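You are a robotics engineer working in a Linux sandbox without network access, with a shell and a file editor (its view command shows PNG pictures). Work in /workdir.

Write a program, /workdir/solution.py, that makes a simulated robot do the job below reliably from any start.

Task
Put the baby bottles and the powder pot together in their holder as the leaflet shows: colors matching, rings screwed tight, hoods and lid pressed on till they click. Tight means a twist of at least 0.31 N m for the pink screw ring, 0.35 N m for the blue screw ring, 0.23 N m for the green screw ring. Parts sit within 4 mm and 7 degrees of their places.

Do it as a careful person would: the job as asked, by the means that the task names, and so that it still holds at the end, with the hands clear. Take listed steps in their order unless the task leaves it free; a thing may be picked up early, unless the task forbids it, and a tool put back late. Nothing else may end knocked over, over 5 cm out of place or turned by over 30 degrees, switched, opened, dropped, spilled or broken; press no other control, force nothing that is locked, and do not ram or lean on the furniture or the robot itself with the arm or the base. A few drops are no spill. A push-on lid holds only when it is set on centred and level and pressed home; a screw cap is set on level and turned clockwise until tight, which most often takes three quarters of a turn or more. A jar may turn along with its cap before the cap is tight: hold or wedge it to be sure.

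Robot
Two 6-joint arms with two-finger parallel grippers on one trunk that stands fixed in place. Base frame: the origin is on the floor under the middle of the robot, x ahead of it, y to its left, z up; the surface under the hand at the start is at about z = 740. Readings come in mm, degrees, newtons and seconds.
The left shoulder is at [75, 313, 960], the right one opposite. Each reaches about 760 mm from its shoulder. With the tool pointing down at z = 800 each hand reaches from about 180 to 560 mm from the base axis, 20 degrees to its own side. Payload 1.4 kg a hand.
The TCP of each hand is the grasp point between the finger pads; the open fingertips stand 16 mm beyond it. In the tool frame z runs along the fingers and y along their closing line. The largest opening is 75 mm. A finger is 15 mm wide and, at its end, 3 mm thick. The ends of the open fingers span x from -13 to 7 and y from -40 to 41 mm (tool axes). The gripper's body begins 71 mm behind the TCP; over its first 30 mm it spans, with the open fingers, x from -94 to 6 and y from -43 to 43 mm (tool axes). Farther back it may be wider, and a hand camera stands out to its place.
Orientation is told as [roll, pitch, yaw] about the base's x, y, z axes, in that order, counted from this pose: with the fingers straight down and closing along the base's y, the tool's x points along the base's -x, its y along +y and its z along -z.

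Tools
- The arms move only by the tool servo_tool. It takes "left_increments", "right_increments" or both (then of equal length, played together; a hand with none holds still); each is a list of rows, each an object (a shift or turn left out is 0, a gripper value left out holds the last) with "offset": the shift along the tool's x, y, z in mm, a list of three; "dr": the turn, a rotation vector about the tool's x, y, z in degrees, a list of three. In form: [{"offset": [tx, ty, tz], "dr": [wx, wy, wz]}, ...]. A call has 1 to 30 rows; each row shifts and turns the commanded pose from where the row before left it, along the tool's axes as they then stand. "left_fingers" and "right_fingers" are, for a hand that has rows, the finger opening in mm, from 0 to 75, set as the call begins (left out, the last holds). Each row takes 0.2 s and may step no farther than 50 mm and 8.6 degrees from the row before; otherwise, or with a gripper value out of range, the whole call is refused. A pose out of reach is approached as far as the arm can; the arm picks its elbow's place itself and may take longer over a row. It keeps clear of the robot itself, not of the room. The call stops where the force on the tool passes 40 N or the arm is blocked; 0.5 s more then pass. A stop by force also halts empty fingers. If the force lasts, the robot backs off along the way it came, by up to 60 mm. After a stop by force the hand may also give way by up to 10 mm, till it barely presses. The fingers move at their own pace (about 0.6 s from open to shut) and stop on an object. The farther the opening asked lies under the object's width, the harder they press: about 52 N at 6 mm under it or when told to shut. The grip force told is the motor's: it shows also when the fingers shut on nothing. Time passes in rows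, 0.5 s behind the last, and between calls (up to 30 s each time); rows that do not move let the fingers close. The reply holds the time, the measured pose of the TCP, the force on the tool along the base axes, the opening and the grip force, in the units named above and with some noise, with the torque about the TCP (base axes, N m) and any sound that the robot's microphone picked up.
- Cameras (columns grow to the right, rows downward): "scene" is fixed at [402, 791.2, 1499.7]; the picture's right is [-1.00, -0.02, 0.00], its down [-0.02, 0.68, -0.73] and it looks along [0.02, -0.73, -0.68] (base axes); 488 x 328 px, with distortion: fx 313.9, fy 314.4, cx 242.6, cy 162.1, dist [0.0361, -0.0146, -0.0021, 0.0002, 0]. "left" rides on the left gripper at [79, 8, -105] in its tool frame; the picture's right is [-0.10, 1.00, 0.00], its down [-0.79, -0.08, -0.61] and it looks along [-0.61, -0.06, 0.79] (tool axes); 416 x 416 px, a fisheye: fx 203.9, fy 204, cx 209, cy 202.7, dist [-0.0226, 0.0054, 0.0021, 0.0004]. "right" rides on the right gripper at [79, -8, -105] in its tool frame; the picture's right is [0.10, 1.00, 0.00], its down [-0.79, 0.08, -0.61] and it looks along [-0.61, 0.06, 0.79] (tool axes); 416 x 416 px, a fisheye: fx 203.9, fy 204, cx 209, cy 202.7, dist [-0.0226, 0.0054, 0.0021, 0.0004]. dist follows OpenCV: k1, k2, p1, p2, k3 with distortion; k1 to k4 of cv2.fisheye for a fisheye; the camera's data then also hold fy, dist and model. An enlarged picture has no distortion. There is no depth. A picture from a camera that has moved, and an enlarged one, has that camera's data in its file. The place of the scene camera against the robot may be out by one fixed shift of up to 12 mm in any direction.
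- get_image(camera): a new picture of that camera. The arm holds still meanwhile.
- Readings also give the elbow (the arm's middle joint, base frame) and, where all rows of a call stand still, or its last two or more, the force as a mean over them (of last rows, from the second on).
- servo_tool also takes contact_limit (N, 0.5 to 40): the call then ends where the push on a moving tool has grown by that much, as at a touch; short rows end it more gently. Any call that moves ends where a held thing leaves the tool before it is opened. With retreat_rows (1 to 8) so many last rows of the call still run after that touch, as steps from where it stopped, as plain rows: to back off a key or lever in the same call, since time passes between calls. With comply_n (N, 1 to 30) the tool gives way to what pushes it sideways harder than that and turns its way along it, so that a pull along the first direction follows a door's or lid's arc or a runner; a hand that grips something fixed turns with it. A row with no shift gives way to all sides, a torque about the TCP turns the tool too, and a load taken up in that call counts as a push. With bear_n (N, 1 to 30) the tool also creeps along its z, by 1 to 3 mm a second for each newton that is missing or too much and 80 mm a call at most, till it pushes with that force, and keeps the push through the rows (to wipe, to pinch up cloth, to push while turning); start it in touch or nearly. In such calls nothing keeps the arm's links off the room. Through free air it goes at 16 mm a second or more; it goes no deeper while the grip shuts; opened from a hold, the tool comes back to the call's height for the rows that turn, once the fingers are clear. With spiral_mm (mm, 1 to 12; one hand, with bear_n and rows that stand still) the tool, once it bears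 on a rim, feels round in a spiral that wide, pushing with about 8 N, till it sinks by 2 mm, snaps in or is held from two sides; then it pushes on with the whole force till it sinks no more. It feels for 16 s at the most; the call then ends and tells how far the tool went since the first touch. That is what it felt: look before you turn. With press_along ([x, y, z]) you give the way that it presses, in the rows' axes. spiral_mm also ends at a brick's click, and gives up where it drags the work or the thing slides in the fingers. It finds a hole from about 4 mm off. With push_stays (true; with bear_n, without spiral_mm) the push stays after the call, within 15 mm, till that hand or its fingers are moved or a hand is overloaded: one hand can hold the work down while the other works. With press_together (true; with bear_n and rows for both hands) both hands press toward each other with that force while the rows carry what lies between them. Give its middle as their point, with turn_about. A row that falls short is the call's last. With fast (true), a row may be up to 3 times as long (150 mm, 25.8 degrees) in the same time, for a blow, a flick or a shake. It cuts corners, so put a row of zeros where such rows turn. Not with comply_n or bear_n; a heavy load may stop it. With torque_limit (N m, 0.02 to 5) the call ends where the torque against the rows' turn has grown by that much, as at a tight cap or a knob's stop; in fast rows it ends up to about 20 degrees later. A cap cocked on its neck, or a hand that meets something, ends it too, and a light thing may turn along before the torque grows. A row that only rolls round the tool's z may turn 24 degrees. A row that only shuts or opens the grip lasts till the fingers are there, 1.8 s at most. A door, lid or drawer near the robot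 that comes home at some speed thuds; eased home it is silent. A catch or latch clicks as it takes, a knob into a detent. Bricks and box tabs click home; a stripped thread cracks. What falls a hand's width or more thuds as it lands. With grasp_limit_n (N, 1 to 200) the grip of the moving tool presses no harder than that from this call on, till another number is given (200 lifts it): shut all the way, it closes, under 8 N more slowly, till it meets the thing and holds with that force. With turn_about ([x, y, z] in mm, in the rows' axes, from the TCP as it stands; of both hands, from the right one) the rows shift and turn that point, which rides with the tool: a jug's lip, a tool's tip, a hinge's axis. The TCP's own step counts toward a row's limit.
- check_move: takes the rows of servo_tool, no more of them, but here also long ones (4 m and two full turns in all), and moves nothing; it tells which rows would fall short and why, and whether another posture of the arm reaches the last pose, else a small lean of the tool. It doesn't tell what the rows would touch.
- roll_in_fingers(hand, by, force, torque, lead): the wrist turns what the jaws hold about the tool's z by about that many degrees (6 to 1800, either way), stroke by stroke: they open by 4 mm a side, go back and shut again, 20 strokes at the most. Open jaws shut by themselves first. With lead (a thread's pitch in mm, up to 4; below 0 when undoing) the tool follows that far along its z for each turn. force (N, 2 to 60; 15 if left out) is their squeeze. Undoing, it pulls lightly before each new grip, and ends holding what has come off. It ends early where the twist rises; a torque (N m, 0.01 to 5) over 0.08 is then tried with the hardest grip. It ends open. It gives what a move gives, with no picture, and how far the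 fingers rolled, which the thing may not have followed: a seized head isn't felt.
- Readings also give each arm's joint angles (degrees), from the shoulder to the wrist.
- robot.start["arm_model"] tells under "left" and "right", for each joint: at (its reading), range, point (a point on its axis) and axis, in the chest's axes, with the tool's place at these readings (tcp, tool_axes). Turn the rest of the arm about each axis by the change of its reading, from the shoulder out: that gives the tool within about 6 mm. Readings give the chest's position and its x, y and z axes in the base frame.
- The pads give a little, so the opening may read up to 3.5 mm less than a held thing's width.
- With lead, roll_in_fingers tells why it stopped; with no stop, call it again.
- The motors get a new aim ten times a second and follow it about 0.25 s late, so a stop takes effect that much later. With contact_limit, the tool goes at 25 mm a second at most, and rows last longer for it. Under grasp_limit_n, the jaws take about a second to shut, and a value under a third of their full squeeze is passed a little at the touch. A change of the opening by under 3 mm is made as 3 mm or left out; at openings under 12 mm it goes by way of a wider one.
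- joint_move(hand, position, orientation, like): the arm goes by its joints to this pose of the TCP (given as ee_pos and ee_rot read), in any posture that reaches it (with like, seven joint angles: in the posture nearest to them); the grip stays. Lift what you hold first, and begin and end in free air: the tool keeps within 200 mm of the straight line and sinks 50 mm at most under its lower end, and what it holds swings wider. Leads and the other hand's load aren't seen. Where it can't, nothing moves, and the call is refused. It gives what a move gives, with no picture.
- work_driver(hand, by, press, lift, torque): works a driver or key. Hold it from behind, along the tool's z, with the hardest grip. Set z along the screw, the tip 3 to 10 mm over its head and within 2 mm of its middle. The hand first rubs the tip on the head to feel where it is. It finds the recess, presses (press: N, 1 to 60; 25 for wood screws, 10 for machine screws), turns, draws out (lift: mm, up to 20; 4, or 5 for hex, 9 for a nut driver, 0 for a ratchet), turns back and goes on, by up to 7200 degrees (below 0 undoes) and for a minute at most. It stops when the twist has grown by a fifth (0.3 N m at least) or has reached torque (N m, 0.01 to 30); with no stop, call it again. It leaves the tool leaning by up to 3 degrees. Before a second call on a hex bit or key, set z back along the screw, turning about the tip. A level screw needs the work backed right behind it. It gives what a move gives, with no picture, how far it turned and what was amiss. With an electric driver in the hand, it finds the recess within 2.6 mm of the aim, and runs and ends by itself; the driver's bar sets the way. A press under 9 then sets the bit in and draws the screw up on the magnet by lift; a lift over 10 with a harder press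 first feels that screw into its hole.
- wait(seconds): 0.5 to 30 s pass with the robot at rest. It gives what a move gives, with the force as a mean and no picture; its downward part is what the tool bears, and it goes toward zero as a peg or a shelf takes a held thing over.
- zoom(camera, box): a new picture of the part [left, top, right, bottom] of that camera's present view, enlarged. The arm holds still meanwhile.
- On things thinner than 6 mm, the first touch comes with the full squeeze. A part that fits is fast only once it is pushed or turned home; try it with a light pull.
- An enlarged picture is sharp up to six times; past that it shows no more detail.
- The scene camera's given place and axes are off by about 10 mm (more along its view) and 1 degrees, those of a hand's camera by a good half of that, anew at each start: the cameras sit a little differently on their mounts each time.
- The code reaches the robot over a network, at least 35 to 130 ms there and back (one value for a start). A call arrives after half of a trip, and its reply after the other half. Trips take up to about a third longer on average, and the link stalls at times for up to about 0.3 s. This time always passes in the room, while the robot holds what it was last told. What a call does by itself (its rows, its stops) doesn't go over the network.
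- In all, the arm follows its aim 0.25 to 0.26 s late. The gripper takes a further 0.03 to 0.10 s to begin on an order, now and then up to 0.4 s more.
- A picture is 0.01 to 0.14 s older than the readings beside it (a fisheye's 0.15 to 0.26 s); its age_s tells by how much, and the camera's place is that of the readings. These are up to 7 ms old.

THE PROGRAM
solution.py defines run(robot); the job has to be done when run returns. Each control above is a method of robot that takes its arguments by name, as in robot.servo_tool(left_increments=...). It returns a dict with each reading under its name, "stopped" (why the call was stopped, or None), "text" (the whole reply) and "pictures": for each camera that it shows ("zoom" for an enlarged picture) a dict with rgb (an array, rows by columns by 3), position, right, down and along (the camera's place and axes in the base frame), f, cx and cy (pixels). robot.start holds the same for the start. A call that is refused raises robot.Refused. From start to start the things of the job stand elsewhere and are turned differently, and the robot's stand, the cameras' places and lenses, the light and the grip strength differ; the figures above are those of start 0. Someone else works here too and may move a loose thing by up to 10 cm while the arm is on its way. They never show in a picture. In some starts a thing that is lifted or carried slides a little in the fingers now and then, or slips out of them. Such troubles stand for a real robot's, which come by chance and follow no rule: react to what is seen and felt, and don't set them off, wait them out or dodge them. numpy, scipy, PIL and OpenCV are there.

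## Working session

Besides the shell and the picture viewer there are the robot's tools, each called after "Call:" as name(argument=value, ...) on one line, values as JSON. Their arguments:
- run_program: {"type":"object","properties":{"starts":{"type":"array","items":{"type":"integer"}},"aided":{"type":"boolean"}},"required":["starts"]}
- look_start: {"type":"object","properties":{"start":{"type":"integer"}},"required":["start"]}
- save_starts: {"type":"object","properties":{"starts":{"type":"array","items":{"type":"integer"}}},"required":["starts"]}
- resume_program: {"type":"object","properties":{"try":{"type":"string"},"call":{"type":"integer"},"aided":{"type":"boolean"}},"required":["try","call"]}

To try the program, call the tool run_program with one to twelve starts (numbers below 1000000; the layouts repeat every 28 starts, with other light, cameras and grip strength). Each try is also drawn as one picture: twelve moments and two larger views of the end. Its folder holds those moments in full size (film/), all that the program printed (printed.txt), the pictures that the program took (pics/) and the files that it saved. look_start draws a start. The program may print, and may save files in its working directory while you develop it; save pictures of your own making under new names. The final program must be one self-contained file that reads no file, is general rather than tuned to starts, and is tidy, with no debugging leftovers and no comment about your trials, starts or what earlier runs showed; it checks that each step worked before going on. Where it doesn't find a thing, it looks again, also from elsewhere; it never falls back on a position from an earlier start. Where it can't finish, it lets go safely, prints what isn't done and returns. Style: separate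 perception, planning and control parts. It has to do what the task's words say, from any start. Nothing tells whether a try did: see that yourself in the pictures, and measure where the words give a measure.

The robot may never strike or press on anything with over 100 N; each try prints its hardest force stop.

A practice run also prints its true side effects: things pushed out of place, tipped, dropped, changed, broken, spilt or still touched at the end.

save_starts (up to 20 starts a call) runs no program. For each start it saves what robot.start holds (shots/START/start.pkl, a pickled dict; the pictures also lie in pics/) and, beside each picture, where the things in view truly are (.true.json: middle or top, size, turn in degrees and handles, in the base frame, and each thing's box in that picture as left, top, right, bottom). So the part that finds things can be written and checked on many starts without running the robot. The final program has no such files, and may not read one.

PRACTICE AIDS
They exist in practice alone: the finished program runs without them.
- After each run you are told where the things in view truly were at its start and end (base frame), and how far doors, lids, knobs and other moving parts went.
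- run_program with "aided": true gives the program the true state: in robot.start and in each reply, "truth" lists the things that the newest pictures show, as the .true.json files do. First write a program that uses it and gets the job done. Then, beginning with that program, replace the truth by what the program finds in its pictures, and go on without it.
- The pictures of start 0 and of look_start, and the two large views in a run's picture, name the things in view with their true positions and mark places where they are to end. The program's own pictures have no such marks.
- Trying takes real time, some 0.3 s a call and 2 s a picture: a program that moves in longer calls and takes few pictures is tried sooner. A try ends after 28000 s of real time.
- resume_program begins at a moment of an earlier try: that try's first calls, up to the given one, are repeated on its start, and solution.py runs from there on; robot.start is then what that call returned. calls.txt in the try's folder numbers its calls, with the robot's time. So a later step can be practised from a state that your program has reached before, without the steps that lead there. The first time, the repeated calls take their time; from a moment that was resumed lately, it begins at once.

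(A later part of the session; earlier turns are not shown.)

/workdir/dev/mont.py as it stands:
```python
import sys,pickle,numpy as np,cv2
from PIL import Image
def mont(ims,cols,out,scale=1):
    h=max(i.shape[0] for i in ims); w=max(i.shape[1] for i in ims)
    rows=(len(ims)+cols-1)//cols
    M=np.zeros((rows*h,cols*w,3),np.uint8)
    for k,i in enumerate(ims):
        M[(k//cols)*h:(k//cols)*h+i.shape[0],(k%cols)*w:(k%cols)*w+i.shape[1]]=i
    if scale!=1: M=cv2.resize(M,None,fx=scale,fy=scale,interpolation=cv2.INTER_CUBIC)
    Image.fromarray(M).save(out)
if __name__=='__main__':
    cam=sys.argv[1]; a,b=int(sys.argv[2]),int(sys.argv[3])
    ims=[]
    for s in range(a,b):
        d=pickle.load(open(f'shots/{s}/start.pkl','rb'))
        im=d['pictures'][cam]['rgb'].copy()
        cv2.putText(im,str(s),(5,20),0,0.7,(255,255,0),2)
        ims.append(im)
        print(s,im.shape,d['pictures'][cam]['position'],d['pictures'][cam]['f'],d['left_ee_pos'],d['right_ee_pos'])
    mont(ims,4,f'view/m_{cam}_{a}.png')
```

```bash
cd /workdir && cat src/e_search.py src/f_room.py; cat exp/z_log.py exp/zz.py
```

```text
# =============================================================================
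# Perception: finding the parts
# =============================================================================

# The ways in which a part rests: the tilt of its axis and the height of its origin over the table.
USUAL_RESTS = {"well": [(0, PLATE)], "vent": [(81, 3.6), (0, 10)]}
FALLEN_RESTS = {"bottle": [(90, 25.8)], "pot": [(90, 26)], "hood": [(90, 26), (180, 45)], "teat": [(110, 16.4)],
                "ring": [(90, 26), (180, 21.5)], "lid": [(180, 12)]}


@dataclass
class Sighting:
    """A part as one picture shows it, in the camera's frame."""
    picture: Picture
    kind: str
    colour: str
    seen: np.ndarray
    score: float

    @property
    def part(self):
        return Part(self.kind, self.colour, self.picture.camera @ self.seen)


def resting_pose(spot, azimuth, tilt, height):
    return pose(flat(spot) + (TABLE + height) * Z, about(2, azimuth) @ about(1, tilt))


def patches(picture, part, view, thorough):
    """For each patch of the part's colour: its middle, or pixels all over it where it is larger than the part."""
    mask = ((picture.paint(part) > 0.5) & view).astype(np.uint8)
    _, labels, stats, middles = cv2.connectedComponentsWithStats(mask)
    for label in np.flatnonzero(stats[1:, cv2.CC_STAT_AREA] >= 12) + 1:
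        pixel = picture.pixel_size(picture.on_level(middles[label], TABLE + 30))
        size = stats[label, cv2.CC_STAT_AREA] * pixel ** 2 / part.shape.patch
        seeds = middles[label][None][:int(0.2 < size < 2.6)]
        if size > 1.5 and thorough:
            step = int(12 / pixel) + 1
            seeds = np.vstack([seeds, step * np.argwhere(labels[::step, ::step] == label)[:, ::-1]])
        spots = picture.on_level(seeds, TABLE + 30)
        yield seeds[(spots[:, 0] > 100) & (spots[:, 0] < 900) & (np.abs(spots[:, 1]) < 950)]


def guesses(picture, part, pixel, tilt, height):
    """The ways in which the part may rest at a tilt so that its colour shows at the pixel."""
    lying = 0 < tilt < 180
    for azimuth in range(0, 360, 15) if lying else [0]:
        rest = resting_pose(np.zeros(3), azimuth, tilt, height)
        mark = apply(rest, part.shape.mark)
        spot = picture.on_level(pixel, mark[2])
        bulge = 0.75 * part.shape.radius * (part.kind == "bottle" and not lying)
        yield part.at(shifted(rest, spot - mark + bulge * unit(flat(spot - picture.eye))))


def judge(picture, part, search, others=(), loose=6.0):
    """Fits a part near a guess and scores the fit from 0 to 1; loose tells how far its height may be off."""
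    tilt = (3, 3, 10) if abs(part.axis[2]) < 0.9 else 0
    fit = fit_parts(picture, [part], search, (30, 30, loose), tilt, others)
    found = part.at(fit.motion @ part.pose)
    score = np.sqrt(fit.quality * overlap(picture, found, others)) * ramp(fit.share, 0.3, 0.7)
    return Sighting(picture, part.kind, part.colour, inverse(picture.camera) @ found.pose, float(score))


def detect(picture, wanted, known=(), thorough=False, fallen=False):
    """All that looks like one of the wanted (kind, colour) pairs and is none of the known parts."""
    found, view = [], picture.open_view(known)
    for kind, colour in sorted(set(wanted)):
        part = Part(kind, colour, pose())
        rests = USUAL_RESTS.get(kind, [(0, 0)]) + fallen * FALLEN_RESTS.get(kind, [])
        for seeds, rest in itertools.product(patches(picture, part, view, thorough), rests):
            if 0 < rest[0] < 180 and len(seeds) > 8:
                seeds = seeds[::len(seeds) // 8]
            rough = [(overlap(picture, guess), guess) for seed in seeds for guess in guesses(picture, part, seed, *rest)]
            rough.sort(key=lambda item: -item[0])
            found += [judge(picture, guess, 14.0, known) for score, guess in rough[:1 + 3 * thorough] if score > 0.12]
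    return [sighting for sighting in found if sighting.score > 0.3]


def calibrate(pictures, tracks):
    """Adjusts the arm models so that all sightings of each part agree, and tells where the parts' centres lie."""
    models = list(dict.fromkeys(picture.model for picture in pictures))
    sightings = [sighting for track in tracks for sighting in track]
    owner = np.repeat(np.arange(len(tracks)), [len(track) for track in tracks])
    hands = np.array([s.picture.model.hand for s in sightings])
    q, slack = (np.array([getattr(s.picture, key) for s in sightings]) for key in ("q", "slack"))
    seen = np.array([apply(s.seen, SHAPES[s.kind].centre) for s in sightings])
    distance = length(seen)[:, None]
    doubt = np.array([[2.0 if s.kind in ("teat", "vent", "well") else 1.0] for s in sightings])
    spots = np.array([np.median([s.part.centre for s in track], 0) for track in tracks])
    kinds = [track[0].kind for track in tracks]
    levels = np.array([TABLE + SHAPES[kind].centre[2] + PLATE * (kind == "well") for kind in kinds])
    loose = np.array([100.0 if kind == "vent" else 0.5 for kind in kinds])
    size = len(ArmModel.USUAL)
    known = {}

    def cameras(model, terms):
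        if (model.hand, terms.tobytes()) not in known:
            model.errors = model.USUAL + model.SPREAD * terms
            known[model.hand, terms.tobytes()] = model.tool(q, slack) @ model.mount * (hands == model.hand)[:, None, None]
        return known[model.hand, terms.tobytes()]

    def misfit(x):
        terms, centres = x[:len(models) * size], spots + x[len(models) * size:].reshape(-1, 3)
        camera = sum(cameras(model, own) for model, own in zip(models, terms.reshape(-1, size)))
        expected = apply(inverse(camera), centres[owner][:, None])[:, 0]
        across = (unit(expected) - unit(seen)) * distance / (0.5 + 0.0015 * distance) / np.sqrt(doubt)
        deep = (length(expected)[:, None] / distance - 1) / (0.025 * doubt ** 2)
        return np.concatenate([across.ravel(), deep.ravel(), (centres[:, 2] - levels) / loose, terms])

    x = np.concatenate([(m.errors - m.USUAL) / m.SPREAD for m in models] + [np.zeros(spots.size)])
    for loss, scale in (("soft_l1", 3.0), ("cauchy", 2.5)):
        x = least_squares(misfit, x, loss=loss, f_scale=scale, max_nfev=25, ftol=1e-4).x
        known.clear()
    for model, terms in zip(models, x[:len(models) * size].reshape(-1, size)):
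        model.errors = model.USUAL + model.SPREAD * terms
    for picture in pictures:
        picture.locate()
    return spots + x[len(models) * size:].reshape(-1, 3)


def gather(sightings, wanted, radius):
    """The best supported place for each wanted part, as lists of sightings; no two share a place."""
    centres = np.array([s.part.centre for s in sightings]).reshape(-1, 3)
    groups = []
    for seed, centre in zip(sightings, centres):
        near = [s for s, gap in zip(sightings, length(flat(centres - centre)))
                if gap < radius and (s.kind, s.colour) == (seed.kind, seed.colour)]
        groups.append(list({id(s.picture): s for s in sorted(near, key=lambda s: s.score)}.values()))
    groups.sort(key=lambda group: -sum(s.score ** 4 for s in group))
    tracks, missing, taken = [], list(wanted), []
    for group in groups:
        centre = np.median([s.part.centre for s in group], 0)
        if (group[0].kind, group[0].colour) in missing and all(length(flat(centre - t)) > 28 for t in taken):
            missing.remove((group[0].kind, group[0].colour))
            tracks.append(group)
            taken.append(centre)
    return tracks


def merged(track, centre=None):
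    """One part out of its sightings."""
    parts = [sighting.part for sighting in track]
    weights = np.array([s.score ** 4 / length(s.seen[:3, 3]) ** 2 for s in track])
    axes = np.array([part.axis for part in parts])
    leader = max(axes, key=lambda axis: weights[angle_between(axes, axis) < 20].sum())
    weights = weights * (angle_between(axes, leader) < 20)
    axis = unit(weights @ axes) if leader[2] < 0.9 else Z
    centre = weights @ np.array([part.centre for part in parts]) / weights.sum() if centre is None else centre
    return parts[0].at(pose(centre - parts[0].shape.centre[2] * axis, align(Z, axis)))


def holder_wells(middle, azimuth):
    return [Part("well", colour, resting_pose(middle + offset * direction(azimuth), azimuth, 0, PLATE))
            for colour, offset in zip(WELL_ORDER, WELL_OFFSETS)]


def holder_through(wells):
    """All wells of the holder, from two or more of them that agree; none if there are no such."""
    for count in (4, 3, 2):
        for some in itertools.combinations(wells, count):
            offsets = np.array([WELL_OFFSETS[WELL_ORDER.index(well.colour)] for well in some])
            feet = np.array([flat(well.foot) for well in some])
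            azimuth = heading((offsets - offsets.mean()) @ feet)
            middles = feet - np.outer(offsets, direction(azimuth))
            if np.ptp(offsets) > 0 and length(middles - middles.mean(0)).max() < 7:
                return holder_wells(middles.mean(0), azimuth)
    return []


def cross_check(pictures, parts, known=()):
    """Sightings of the parts in all the pictures that should show them."""
    sightings = [judge(picture, part, 5.0, [*known, *(p for p in parts if length(p.centre - part.centre) > 40)], 1.5)
                 for part in parts for picture in pictures
                 if length(part.centre - picture.eye) < 620 and picture.sees(part.centre)]
    return [sighting for sighting in sightings if sighting.score > 0.42]


def seek(pictures, wanted, known, fallen):
    """Those of the wanted parts on which two or more of the pictures agree."""
    sightings = [s for picture in pictures for s in detect(picture, wanted, known, True, fallen)]
    leads = [merged(track) for track in gather(sightings, 4 * wanted, 16.0)]
    sightings = [sighting for lead in leads for sighting in cross_check(pictures, [lead], known)]
    return [merged(track) for track in gather(sightings, wanted, 16.0) if len(track) > 1]


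def lacking(parts):
    wanted = list(KIT)
    for part in parts:
        wanted.remove((part.kind, part.colour))
    return wanted


def take_stock(pictures):
    """Calibrates the arms on the survey's pictures and tells where the parts are."""
    for model in {picture.model for picture in pictures}:
        model.tint = wood_tint([picture for picture in pictures if picture.model is model])
    sightings = [sighting for picture in pictures for sighting in detect(picture, KIT)]
    single = [item for item in KIT if KIT.count(item) == 1]
    for wanted, radius, least in ((single, 60.0, 0.55), (KIT, 20.0, 0.5)):
        tracks = gather([s for s in sightings if s.score > least], wanted, radius)
        calibrate(pictures, [track for track in tracks if len(track) > 1])
    leads = [merged(track) for track in gather(sightings, KIT + 2 * [("teat", "amber")], 16.0)]
    tracks = [track for track in gather(cross_check(pictures, leads), KIT, 16.0) if len(track) > 1]
    parts = [merged(track, centre) for track, centre in zip(tracks, calibrate(pictures, tracks))]
    parts = holder_through([p for p in parts if p.kind == "well"]) + [p for p in parts if p.kind != "well"]
    return parts + seek(pictures, lacking(parts), parts, False)


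# =============================================================================
# Perception: what else stands on the table
# =============================================================================

POST_HEIGHT, POST_RADIUS, POST_PITCH = 45.0, 9.0, 68.5
STAND_HALF = (95.0, 30.0)


class Room:
    """A map of heights. Space is empty where the pictures show the bare table or the floor through it."""
    CELL = 5.0
    ORIGIN = np.array([50.0, -850.0, TABLE])
    SIZE = (180, 340, 72)

    def __init__(self, pictures, parts):
        self.ground = self.ORIGIN + self.CELL * np.moveaxis(np.indices(self.SIZE[:2] + (1,)), 0, -1)[:, :, 0]
        views = [picture.open_view(parts) for picture in pictures]
        woods = [ndimage.binary_erosion(picture.colour("wood") > 0.5) for picture in pictures]
        hits, looks = self.votes(pictures, [np.logical_and(woods, views), views])
        labels, _ = ndimage.label(ndimage.binary_opening(hits >= np.maximum(2, 0.4 * looks), iterations=2))
        self.wood = labels == np.bincount(labels[labels > 0]).argmax()
        table = cv2.convexHull(np.argwhere(self.wood)[:, ::-1].astype(np.int32))
        table = cv2.fillConvexPoly(np.zeros(self.SIZE[:2], np.uint8), table, 1) > 0
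        inner, bare = ndimage.binary_erosion(table, iterations=4), ndimage.binary_erosion(self.wood, iterations=3)
        clear, telling = [], []
        for picture, wood, view in zip(pictures, woods, views):
            pixels = picture.grid(1)
            behind = self.cells(picture.on_level(pixels, TABLE))[:2]
            beside = ~inner[behind] & (picture.rays(pixels)[..., 2] < -0.6) & (picture.colour("grey") > 0.5)
            clear.append(view & (wood | beside))
            telling.append(view & bare[behind])
        self.heights = self.carve(pictures, views, clear, telling)
        self.posts = self.find_posts(pictures, [picture.open_view() for picture in pictures])
        self.wood |= table & np.any([self.under(part, 25.0) for part in parts], 0)
        self.forget(parts)

    def cells(self, points):
        index = np.clip(np.round((points - self.ORIGIN) / self.CELL), 0, np.array(self.SIZE) - 1).astype(int)
        return tuple(np.moveaxis(index, -1, 0))

    def votes(self, pictures, masks, height=0.0, where=True):
        """For each list of masks, one mask a picture: on how many of them each cell lies at a height."""
        rows, columns = np.nonzero(np.broadcast_to(where, self.SIZE[:2]))
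        points = self.ground[rows, columns] + height * Z
        counts = np.zeros((len(masks),) + self.SIZE[:2], int)
        for picture, *own in zip(pictures, *masks):
            pixels = picture.pixels(points)
            shown = picture.lens.covers(pixels) & (length(points - picture.eye) < 750)
            u, v = np.round(pixels[shown]).astype(int).T
            counts[:, rows[shown], columns[shown]] += np.array([mask[v, u] for mask in own])
        return counts

    def carve(self, pictures, views, clear, telling):
        """A column is solid up to where it is first seen through, or as high as it hides bare table."""
        hiding = np.logical_and(telling, np.logical_not(clear))
        heights, base, solid = np.zeros(self.SIZE[:2]), True, True
        for height in np.arange(0.0, self.CELL * self.SIZE[2] - 60, 8.0):
            hits, looks, hides, tells = self.votes(pictures, [clear, views, hiding, telling], height, base)
            thinnest = np.ones(2 * [int(max(2, height / 30))])
            solid = ndimage.binary_opening(solid & (hits < np.maximum(2, 0.3 * looks)) & (hits < looks), thinnest)
            tall = ndimage.binary_opening((hides > 0.8 * tells) & (tells > 1), thinnest)
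            heights[solid | tall] = 1.1 * height + 4.0
            base = heights > 0
        return base * ndimage.grey_dilation(ndimage.grey_closing(heights, (4, 4)), (2, 2))

    def find_posts(self, pictures, views):
        """The three hollow posts of the vents' stand, told by their dark mouths; none if they don't show."""
        low = np.kron(ndimage.binary_dilation((self.heights > 0) & (self.heights < 150), iterations=2), np.ones((2, 2)))
        index = np.argwhere(low)
        points = self.ORIGIN + np.c_[(index - 0.5) * self.CELL / 2, np.full(len(index), POST_HEIGHT)]
        darkness, looks = np.zeros((2,) + low.shape)
        for picture, view in zip(pictures, views):
            light, pixels = np.log(picture.rgb.mean(-1) + 5), picture.pixels(points)
            shown = picture.lens.covers(pixels) & (length(points - picture.eye) < 500)
            u, v = np.round(pixels[shown]).astype(int).T
            darkness[tuple(index[shown].T)] += ((cv2.GaussianBlur(light, (0, 0), 3.0) - light) * view)[v, u]
            looks[tuple(index[shown].T)] += view[v, u]
        darkness = ndimage.grey_dilation(darkness / (looks + 1), (2, 2))
        steps = POST_PITCH * direction(np.arange(0.0, 180.0, 2.0))[:, None] * [[-1], [0], [1]]
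        middles = np.argsort(-darkness[tuple(index.T)])[:400]
        trios = np.round(index[middles, None, None] + steps[..., :2] * 2 / self.CELL).astype(int)
        scores = ndimage.map_coordinates(darkness, np.moveaxis(trios, -1, 0), order=0)
        best = np.unravel_index(np.sqrt(np.maximum(scores, 0)).sum(-1).argmax(), scores.shape[:2])
        return points[middles[best[0]]] + steps[best[1]] if np.median(scores[best]) > 0.15 else np.zeros((0, 3))

    def under(self, part, margin):
        """The cells over which a part lies."""
        spine = apply(part.pose, np.linspace(0, part.shape.height, 12)[:, None] * Z)
        radius = 8.0 if part.kind == "vent" and part.axis[2] < 0.9 else part.shape.reach
        return length(flat(self.ground[:, :, None] - spine)).min(-1) < radius + margin

    def forget(self, parts):
        """Takes out of the map what is known to be parts of the set."""
        for part in parts:
            self.heights[self.under(part, 6.0)] = 0.0
        stand = self.stand_distance(self.ground)
        self.heights[stand < 22] = 0.0
        filled = self.CELL * np.arange(self.SIZE[2]) < self.heights[..., None] - 5.0
        self.distances = (self.CELL * ndimage.distance_transform_edt(~filled) - self.CELL / 2).astype(np.float32)
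        self.bare = self.CELL * ndimage.distance_transform_edt(self.wood & (self.heights == 0) & (stand > 0))

    def stand_distance(self, points):
        distance = np.full(points.shape[:-1], 99.0)
        if len(self.posts):
            near = length(points - self.posts[1]) < 170
            x, y, z = ((points[near] - self.posts[1]) @ about(2, heading(self.posts[2] - self.posts[0]))).T
            plate = np.c_[np.abs(x) - STAND_HALF[0], np.abs(y) - STAND_HALF[1], z + POST_HEIGHT - PLATE]
            posts = np.c_[np.hypot(np.minimum(np.abs(x), np.abs(np.abs(x) - POST_PITCH)), y) - POST_RADIUS, z - 2]
            distance[near] = np.minimum(length(np.maximum(plate, 0)), length(np.maximum(posts, 0)))
        return distance

    def distance(self, points):
        return np.minimum(self.distances[self.cells(points)], self.stand_distance(points))

    def space(self, points):
        """How far the bare table reaches round each point."""
        return self.bare[self.cells(points)[:2]]


# ---------------------------------------------------------------- development log
import pickle, time as _time, functools, traceback, os, copy
np.set_printoptions(precision=1, suppress=True, linewidth=220)
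_LOG = open('log.txt', 'w'); _PICS = open('looks.pkl', 'wb'); _S = dict(calls=0, job=None, depth=0, pics=0, truth=None)
def log(*a):
    j = _S['job']; t = j.body.reply['time'] if j else 0
    print('%6.1f #%d' % (t, _S['calls']), '  ' * _S['depth'], *a, file=_LOG, flush=True)
def _lean(T): return int(round(np.degrees(np.arcsin(-T[2, 0]))))
def _fmt(v):
    if isinstance(v, Part): return '%s@%s/%.0f' % (v.name, v.centre.round(1), angle_between(v.axis, Z))
    if isinstance(v, Arm): return v.hand[0].upper()
    if isinstance(v, Carry): return 'Carry(%s %s%s lean %d -> %s %s lean %d cost %.1f)' % (v.hand, _fmt(v.part), '' if v.handling is HANDLING[v.part.kind] else ' SPARE', _lean(v.part.frame @ v.grasp), 'seat' if v.goal.well else 'rest', v.goal.centre.round(), _lean(v.end), v.cost)
    if isinstance(v, np.ndarray) and v.shape == (4, 4): return 'T%s yaw %d lean %d' % (v[:3, 3].round(1), heading(-v[:3, 0]), _lean(v))
    if isinstance(v, np.ndarray): return str(v.round(1)) if v.size < 7 else 'arr%s' % (v.shape,)
    if isinstance(v, (tuple, list)): return '(' + ', '.join(_fmt(x) for x in v[:5]) + ')'
    if isinstance(v, float): return '%.2f' % v
    if isinstance(v, Picture): return 'pic%d' % getattr(v, 'number', -1)
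    if isinstance(v, Fit): return 'Fit q%.2f s%.2f' % (v.quality, v.share)
    if isinstance(v, Sighting): return 'Sight %.2f %s' % (v.score, _fmt(v.part))
    return str(v)[:60]
def _wrap(cls, name, after=None):
    f = getattr(cls, name)
    @functools.wraps(f)
    def g(self, *a, **k):
        log(name, *[_fmt(x) for x in a]); _S['depth'] += 1
        try: r = f(self, *a, **k)
        except Mishap as e: log('MISHAP', e); raise
        finally: _S['depth'] -= 1
        extra = after(self, *a) if after else ''
        if r is not None or extra: log(' ', name, '->', _fmt(r), extra or '')
        return r
    setattr(cls, name, g)
def _true(point, n=1):
    T = _S['truth'] or []
    T = sorted(T, key=lambda t: length(np.array(t['centre']) - point))[:n]
    return ' '.join('[%s %s yaw %s tilt %s z%s]' % (t['name'], t['centre'], t['yaw'], t['tilt'], t['foot_top_z']) for t in T)
_call = Body.call
def _logged_call(self, control, ways=None, **k):
    r = _call(self, control, ways, **k); _S['calls'] += 1
    if r.get('truth'): _S['truth'] = r['truth']
    if control == 'servo_tool':
        special = {x: (np.round(v, 2) ) for x, v in k.items() if not x.endswith(('increments','along'))}
        for h in SIDE:
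            if h + '_increments' in k and (r['stopped'] or r.get('heard') or set(special) - {'left_fingers', 'right_fingers'}):
                a = self.arms[h]
                log('.', h[0], len(k[h + '_increments']), ' '.join('%s=%s' % x for x in special.items()), _fmt(a.tool), 'F', r.get(h + '_mean force', r[h + '_ft_force']), 'M', r[h + '_ft_torque'], 'w', a.opening, r.get('heard') or '', (r['stopped'] or '')[:70],
                    {x: v for x, v in r.items() if not x.startswith(('left', 'right', 'chest', 'stop')) and x not in ('stopped', 'text', 'time', 'truth', 'pictures', 'heard')} or '')
    return r
Body.call = _logged_call
_pinit = Picture.__init__
def _logged_picture(self, data, arm):
    _pinit(self, data, arm); j = _S['job']; self.number = _S['pics']; _S['pics'] += 1
    d = dict(data); d['rgb'] = cv2.imencode('.png', data['rgb'])[1]
    parts = [(p.kind, p.colour, p.pose, j.parts.index(p.well) if p.well else None) for p in j.parts] if j else []
    pickle.dump(dict(n=self.number, data=d, hand=arm.hand, q=arm.q, slack=arm.slack, w=arm.opening, model=dict(arm.model.__dict__), parts=parts, truth=_S['truth'], held=j.parts.index(j.hold.part) if j and j.hold else None), _PICS); _PICS.flush()
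Picture.__init__ = _logged_picture
def _wrapf(name, show):
    f = globals()[name]
    def g(*a, **k):
        r = f(*a, **k); s = show(r, *a)
        if s: log('~', name, s)
        return r
    globals()[name] = g
_wrapf('fit_tilted', lambda r, pic, part, *a: '%s %s d%s score %.2f %s' % (_fmt(pic), _fmt(r[0]), (r[0].centre - part.centre).round(1), r[1], _true(r[0].centre)))
_wrapf('overlap', lambda r, pic, part, *a: part.well is not None and not pic.lens.fisheye and _S['job'].hold is not None and '%s %.2f' % (part.kind, r))
_wrapf('judge', lambda r, pic, part, *a: not pic.lens.fisheye and '%s %s d%s %s' % (_fmt(pic), _fmt(r), (r.part.centre - part.centre).round(1), _true(r.part.centre)))
_wrapf('fit_parts', lambda r, pic, parts, *a: not pic.lens.fisheye and (len(parts) > 1 or parts[0].kind == 'well' or a[1][2] == 0.3) and _S['job'] and _S['job'].planner and '%s %s %s d%s' % (_fmt(pic), [p.kind for p in parts], _fmt(r), (apply(r.motion, parts[-1].centre) - parts[-1].centre).round(1)))
_review = review
def review(picture, parts, carried):
    before = [p.centre for p in parts]; gone = _review(picture, parts, carried)
    moved = ['%s %s' % (p.name, (p.centre - b).round()) for p, b in zip(parts, before) if length(p.centre - b) > 9]
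    if moved or gone: log('~ review', _fmt(picture), 'moved', moved, 'gone', [p.name for p in gone])
    return gone
for _n in ('take_stock', 'look_round', 'take', 'relay', 'seat', 'sight_seat', 'press', 'tighten', 'screw', 'twist', 'press_home', 'let_go', 'lower_on', 'inspect', 'put_away', 'put_aside', 'put_down_here'):
    _wrap(Job, _n)
_wrap(Job, 'look_at_held', lambda j, arm: 'inside %s axis %s' % (j.hold.inside[:3, 3].round(1), (100 * j.hold.inside[:3, 2]).round()))
_centre = Arm.centre
def _logged_centre(self, point, target, within):
    a = (target - apply(self.tool, point)).round(1); c = _S['calls']; _centre(self, point, target, within)
    log('centre', a, '->', (target - apply(self.tool, point)).round(1), _S['calls'] - c)
Arm.centre = _logged_centre
_step = Job.step
def _logged_step(self):
    state = {k: v for k, v in self.__dict__.items() if k not in ('body', 'arms')}
    arms = {h: {k: v for k, v in a.__dict__.items() if k != 'body'} for h, a in self.arms.items()}
    def plain(o):
        return o
    if not os.path.exists('room.pkl'): pickle.dump(self.planner.room.__dict__, open('room.pkl', 'wb'))
    P = self.parts
    pickle.dump(dict(parts=[(p.kind, p.colour, p.pose, P.index(p.well) if p.well else None, p in self.fast, self.hops[p]) for p in P], front=self.planner.front,
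                     failures=dict(self.failures), surveys=self.surveys, unsure=self.unsure, holder_set=self.holder_set,
                     arms={h: dict(model=dict(a.model.__dict__), lens=dict(a.lens.__dict__), q=a.q, slack=a.slack, droop=a.droop, trail=a.trail) for h, a in self.arms.items()}),
                open('state_%d.pkl' % _S['calls'], 'wb'))
    log('=== step, cpu %.0f' % _time.process_time())
    if STOP_AT and STOP_AT(self): return False
    return _step(self)
Job.step = _logged_step
STOP_AT = lambda job: sum(job.failures.values()) > 7; RESUME = None; AIDED = True
def _resumed(robot, folder, call):
    st = pickle.load(open(f'{folder}/state_{call}.pkl', 'rb')); first = robot.start
    start = pickle.load(open('/workdir/shots/0/start.pkl', 'rb'))
    robot.start = dict(robot.wait(seconds=0.5), pictures=start['pictures']); job = Job(robot); _S['calls'] = call + 1
    for h, a in job.arms.items():
        d = st['arms'][h]; a.model.__dict__.update(d['model']); a.lens.__dict__.update(d['lens']); a.slack, a.droop, a.trail = d['slack'], d['droop'], d['trail']
    job.parts[:] = [Part(*p[:3]) for p in st['parts']]
    for p, (_, _, _, w, fast, hops) in zip(job.parts, st['parts']):
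        p.well = None if w is None else job.parts[w]; job.hops[p] = hops
        if fast: job.fast.add(p)
    room = Room.__new__(Room); room.__dict__ = pickle.load(open(f'{folder}/room.pkl', 'rb'))
    job.planner = Planner({h: a.model for h, a in job.arms.items()}, room, job.parts); job.planner.front = st['front']
    job.surveys, job.unsure, job.holder_set = st['surveys'], st['unsure'], st['holder_set']
    job.take_stock = lambda: None
    return job
def run(robot):
    job = _resumed(robot, *RESUME) if RESUME else Job(robot); _S['job'] = job
    try: job.assemble()
    except Mishap as mishap: print(f"Stopping: {mishap}")
    except Exception: traceback.print_exc(file=_LOG); _LOG.flush(); print(traceback.format_exc()[-900:])
    job.report(); print('time %.0f calls %d cpu %.0f' % (job.body.reply['time'], _S['calls'], _time.process_time()))

def yaws(job, arm, tag, colour):
    T=job.body.call('get_image',camera='scene').get('truth')
    if not T: return
    d={t['name']:t for t in T}
    r,b,H=d.get(colour+' screw ring'),d.get(colour+' baby bottle'),d.get('bottle holder')
    s = 'TRUE %s' % tag
    if r and b: s+=' ring %s tilt %s/%s rel %s' % (r['centre'],r['tilt'],b['tilt'],(b['yaw']-r['yaw'])%360)
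    elif r: s+=' ring %s tilt %s yaw %s' % (r['centre'],r['tilt'],r['yaw'])
    if H: s+=' holder %s yaw %s tilt %s' % (H['centre'],H['yaw'],H['tilt'])
    log(s)
_tw = Job.twist
def _twist(self, arm, ring, *a):
    _S['colour']=ring.colour
    if AIDED: yaws(self, arm, 'before', ring.colour)
    r = _tw(self, arm, ring, *a)
    if AIDED: yaws(self, arm, 'after', ring.colour)
    return r
Job.twist = _twist
_tq = Arm.torque
def _torque(self, axis):
    r=_tq(self, axis); log('torque %.2f'%r, 'F', self.body.reply.get(self.hand+'_mean force'), 'tilt %.1f'%angle_between(self.tool[:3,:3]@axis,Z))
    if AIDED: yaws(_S['job'], self, '', _S['colour'])
    return r
Arm.torque=_torque
```

```bash
cd /workdir && cat dev/lib.py dev/lk.py dev/lg.sh dev/t15.py; ls runs | tail -12; ls -la runs/032_start2 | head -20
```

```text
import glob,pickle,sys,json,time,os
for f in sorted(glob.glob('/workdir/src/[a-y]_*.py')): exec(compile(open(f).read(),f,'exec'))
np.set_printoptions(precision=2,suppress=True,linewidth=200)
from mont import mont
from PIL import Image
campose=camera_pose
def truth_parts(T):
    out=[]
    for t in T:
        n=t['name']; p=np.array(t['centre']); col=n.split()[0]; p0=np.array([p[0],p[1],t['foot_top_z'][0]])
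        if 'holder' in n:
            for i,c in enumerate(WELL_ORDER): out.append(('well',c,pose(p0+direction(t['yaw'])*(i-1.5)*WELL_PITCH+PLATE*Z)))
        elif 'baby' in n: out.append(('bottle',col,pose(p0)))
        elif 'ring' in n: out.append(('ring',col,pose(p0)))
        elif 'hood' in n: out.append(('hood',col,pose(p0)))
        elif 'teat' in n: out.append(('teat','amber',pose(p0)))
        elif 'lid' in n: out.append(('lid','yellow',pose(p0)))
        elif 'pot' in n: out.append(('pot','cream',pose(p0)))
    return out
def draw(pic,parts,k=2,img=None,others=(),txt=None):
    im=cv2.resize(np.clip(pic.rgb,0,255).astype(np.uint8),None,fx=k,fy=k,interpolation=cv2.INTER_CUBIC) if img is None else img
    for i,part in enumerate(parts):
        if not pic.sees(part.centre,-40): continue
        e=outline(pic,part,[p for p in others if p is not part])
        for p,c in zip(e.pixels,e.coloured):
            x,y=(p+.5)*k-.5; cv2.circle(im,(int(round(x*8)),int(round(y*8))),5,(255,0,0) if c else (0,255,255),-1,cv2.LINE_AA,3)
        if len(e.pixels) and txt: cv2.putText(im,txt[i],tuple((e.pixels.min(0)*k).astype(int)),0,0.4,(255,255,0))
    return im
def things(s):
    seen={}
    for c in ('scene','left','right'):
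        for t in json.load(open(f'/workdir/shots/{s%28}/pics/000_{c}.true.json'))['things']:
            seen[(t['name'],tuple(t['centre']))]=t
    return list(seen.values())
class FakeArm: pass
def load_survey(s,run=None,cal=False):
    run=run or [r for r in ('011','023','024') if glob.glob(f'/workdir/runs/{r}_start{s}/log.pkl')][0]
    L=pickle.load(open(f'/workdir/runs/{run}_start{s}/log.pkl','rb')); pics=[]; arms={}
    for h in SIDE:
        l=[x for x in L if x['h']==h]; st=l[0]
        nominal=inverse(forward(h,st['q']))@camera_pose(st['pic'])
        old=pickle.load(open(f'/workdir/dev/stock{s}.pkl','rb'))[0][h]
        a=FakeArm(); a.model=ArmModel(h,old[1]); a.nominal=nominal
        if cal: a.model.errors=old[0].copy()
        arms[h]=a
        for x in l:
            if x['tag']=='survey' or x['tag']=='start':
                a.q,a.slack,a.opening=x['q'],x['slack'],x['w']; pics.append(Picture(x['pic'],a))
    for a in arms.values(): a.model.tint=wood_tint([p for p in pics if p.model is a.model])
    return arms,pics
def truth_list(s):
    out=[(k,c,apply(p,SHAPES[k].centre)) for k,c,p in truth_parts(things(s))]
    for t in things(s):
        if 'vent' in t['name']: out.append(('vent','teal',np.array(t['centre'],float)))
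    return out
def old_parts(s): return [Part(*p) for p in pickle.load(open(f'/workdir/dev/stock{s}.pkl','rb'))[1]]
def gauge(parts,s):
    """similarity-free offset field: returns function truth->model"""
    A=[];B=[]
    for p in parts:
        for k,c,x in truth_list(s):
            if (k,c)==(p.kind,p.colour) and k in('ring','hood','well','bottle','pot') and length(x-p.centre)<40: A.append(x[:2]);B.append(p.centre[:2])
    A,B=np.array(A),np.array(B); a,b=A.mean(0),B.mean(0); u,_,v=np.linalg.svd((B-b).T@(A-a)); R=np.eye(3); R[:2,:2]=u@v
    return pose(np.r_[b,0]-R@np.r_[a,0],R)
def looks(run):
    f=open((glob.glob(f"/workdir/runs/{run}/looks.pkl")+glob.glob(f"/workdir/runs/{run}*/looks.pkl"))[0],'rb'); out=[]
    while True:
        try: out.append(pickle.load(f))
        except EOFError: return out
def mk_model(d):
    m=ArmModel.__new__(ArmModel); m.__dict__.update(d); return m
def mk_parts(L):
    P=[Part(*p[:3]) for p in L]
    for p,l in zip(P,L): p.well=None if l[3] is None else P[l[3]]
    return P
def revive(x):
    a=FakeArm(); a.model=mk_model(x['model']); a.q,a.slack,a.opening=x['q'],x['slack'],x['w']
    d=dict(x['data']); d['rgb']=cv2.imdecode(d['rgb'],1); return Picture(d,a),mk_parts(x['parts'])
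def state(run,call):
    folder=glob.glob(f'/workdir/runs/{run}*')[0]; st=pickle.load(open(f'{folder}/state_{call}.pkl','rb'))
    room=Room.__new__(Room); room.__dict__=pickle.load(open(f'{folder}/room.pkl','rb'))
    pl=Planner({h:mk_model(a['model']) for h,a in st['arms'].items()},room,mk_parts(st['parts'])); pl.front=st['front']
    return pl,st
import sys; sys.path.insert(0,'/workdir/dev')
from lib import *
# usage: lk.py run n n n ...   (raw pictures with the model's parts drawn in; suffix r = raw only)
L=looks(sys.argv[1]); ims=[]
for a in sys.argv[2:]:
    n=int(a.rstrip('r')); x=[l for l in L if l['n']==n][0]; pic,P=revive(x)
    k=480/pic.rgb.shape[1]
    im=draw(pic,[] if a.endswith('r') else [p for p in P if length(p.centre-pic.eye)<420],k=k,others=P)
    cv2.putText(im,a,(4,14),0,0.5,(255,255,0)); ims.append(im[:480,:480])
while len(ims)%3 and len(ims)>3: ims.append(0*ims[0])
rows=[np.hstack(ims[i:i+3]) for i in range(0,len(ims),3)]
Image.fromarray(np.vstack(rows)).save('/workdir/view/a.png')
#!/bin/bash
# lg.sh run pattern before after [max]
grep -m${5:-1} -B$3 -A$4 -E "$2" /workdir/runs/$1*/log.txt | sed -E 's/ +/ /g; s/\[ /[/g; s/ \]/]/g' | cut -c1-215
import sys; sys.path.insert(0,'/workdir/dev')
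from lib import *
import collections
L={l['n']:l for l in looks('030_start20')}
res=collections.defaultdict(list); ims=[]
for n in (33,39,45,51,57,63,69):
    pic,P=revive(L[n]); b=min((p for p in P if p.kind=='bottle' and p.well),key=lambda p:length(pic.pixels(p.centre)-pic.lens.size/2)); w=b.well
    f=fit_parts(pic,[b],9.0,(10,10,0.05),0.0,[p for p in P if p is not b]); b2=b.at(f.motion@b.pose)
    e=outline(pic,b2,[p for p in P if p is not b]); off,cl=find_edges(pic,b2,e,5.0)
    loc=apply(inverse(b2.pose),e.points); eye=apply(inverse(b2.pose),pic.eye)
    outward=np.sign(np.sum((pic.pixels(apply(b2.pose,loc*[1.01,1.01,1]))-e.pixels)*e.normals,1))
    az=np.abs(wrap(heading(loc)-heading(eye)))
    for p,o,c,s,a in zip(loc,off,cl,outward,az):
        if c>0.2: res[(round(p[2]/2)*2,round(np.hypot(*p[:2])),['near','side','far'][int(a>55)+int(a>125)])].append(o*s*pic.pixel_size(b2.centre))
    if n in (33,63): ims.append(draw(pic,[b2],k=720/pic.rgb.shape[1],others=P[:0])[:720,:720])
for k in sorted(res):
    if len(res[k])>12: print(k,len(res[k]),np.percentile(res[k],[25,50,75]).round(2))
Image.fromarray(np.hstack(ims)).save('view/a.png')
025_start20
026_start20
027_start20
028_start20
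029_start20
030_start20
031_start20
032_start2
032_start20
032_start8
033_start8
034_start8
total 51124
drwxr-xr-x  4 agent agent     4096 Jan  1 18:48 .
drwxr-xr-x 63 agent agent     4096 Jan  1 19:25 ..
-rw-r--r--  1 agent agent     6452 Jan  1  1970 calls.txt
drwxr-xr-x  2 agent agent     4096 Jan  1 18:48 film
-rw-r--r--  1 agent agent  1376459 Jan  1  1970 film.png
-rw-r--r--  1 agent agent    25553 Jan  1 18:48 log.txt
-rw-r--r--  1 agent agent 30539805 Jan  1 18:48 looks.pkl
drwxr-xr-x  2 agent agent    12288 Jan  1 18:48 pics
-rw-r--r--  1 agent agent     1134 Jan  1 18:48 printed.txt
-rw-r--r--  1 agent agent 20135369 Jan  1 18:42 room.pkl
-rw-r--r--  1 agent agent   132641 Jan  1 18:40 solution.py
-rw-r--r--  1 agent agent     6054 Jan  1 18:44 state_118.pkl
-rw-r--r--  1 agent agent     6055 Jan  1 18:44 state_138.pkl
-rw-r--r--  1 agent agent     6056 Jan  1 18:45 state_160.pkl
-rw-r--r--  1 agent agent     6057 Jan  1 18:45 state_182.pkl
-rw-r--r--  1 agent agent     6058 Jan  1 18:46 state_202.pkl
-rw-r--r--  1 agent agent     6073 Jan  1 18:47 state_243.pkl
-rw-r--r--  1 agent agent     6003 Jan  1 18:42 state_39.pkl
-rw-r--r--  1 agent agent     6053 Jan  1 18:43 state_59.pkl
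```

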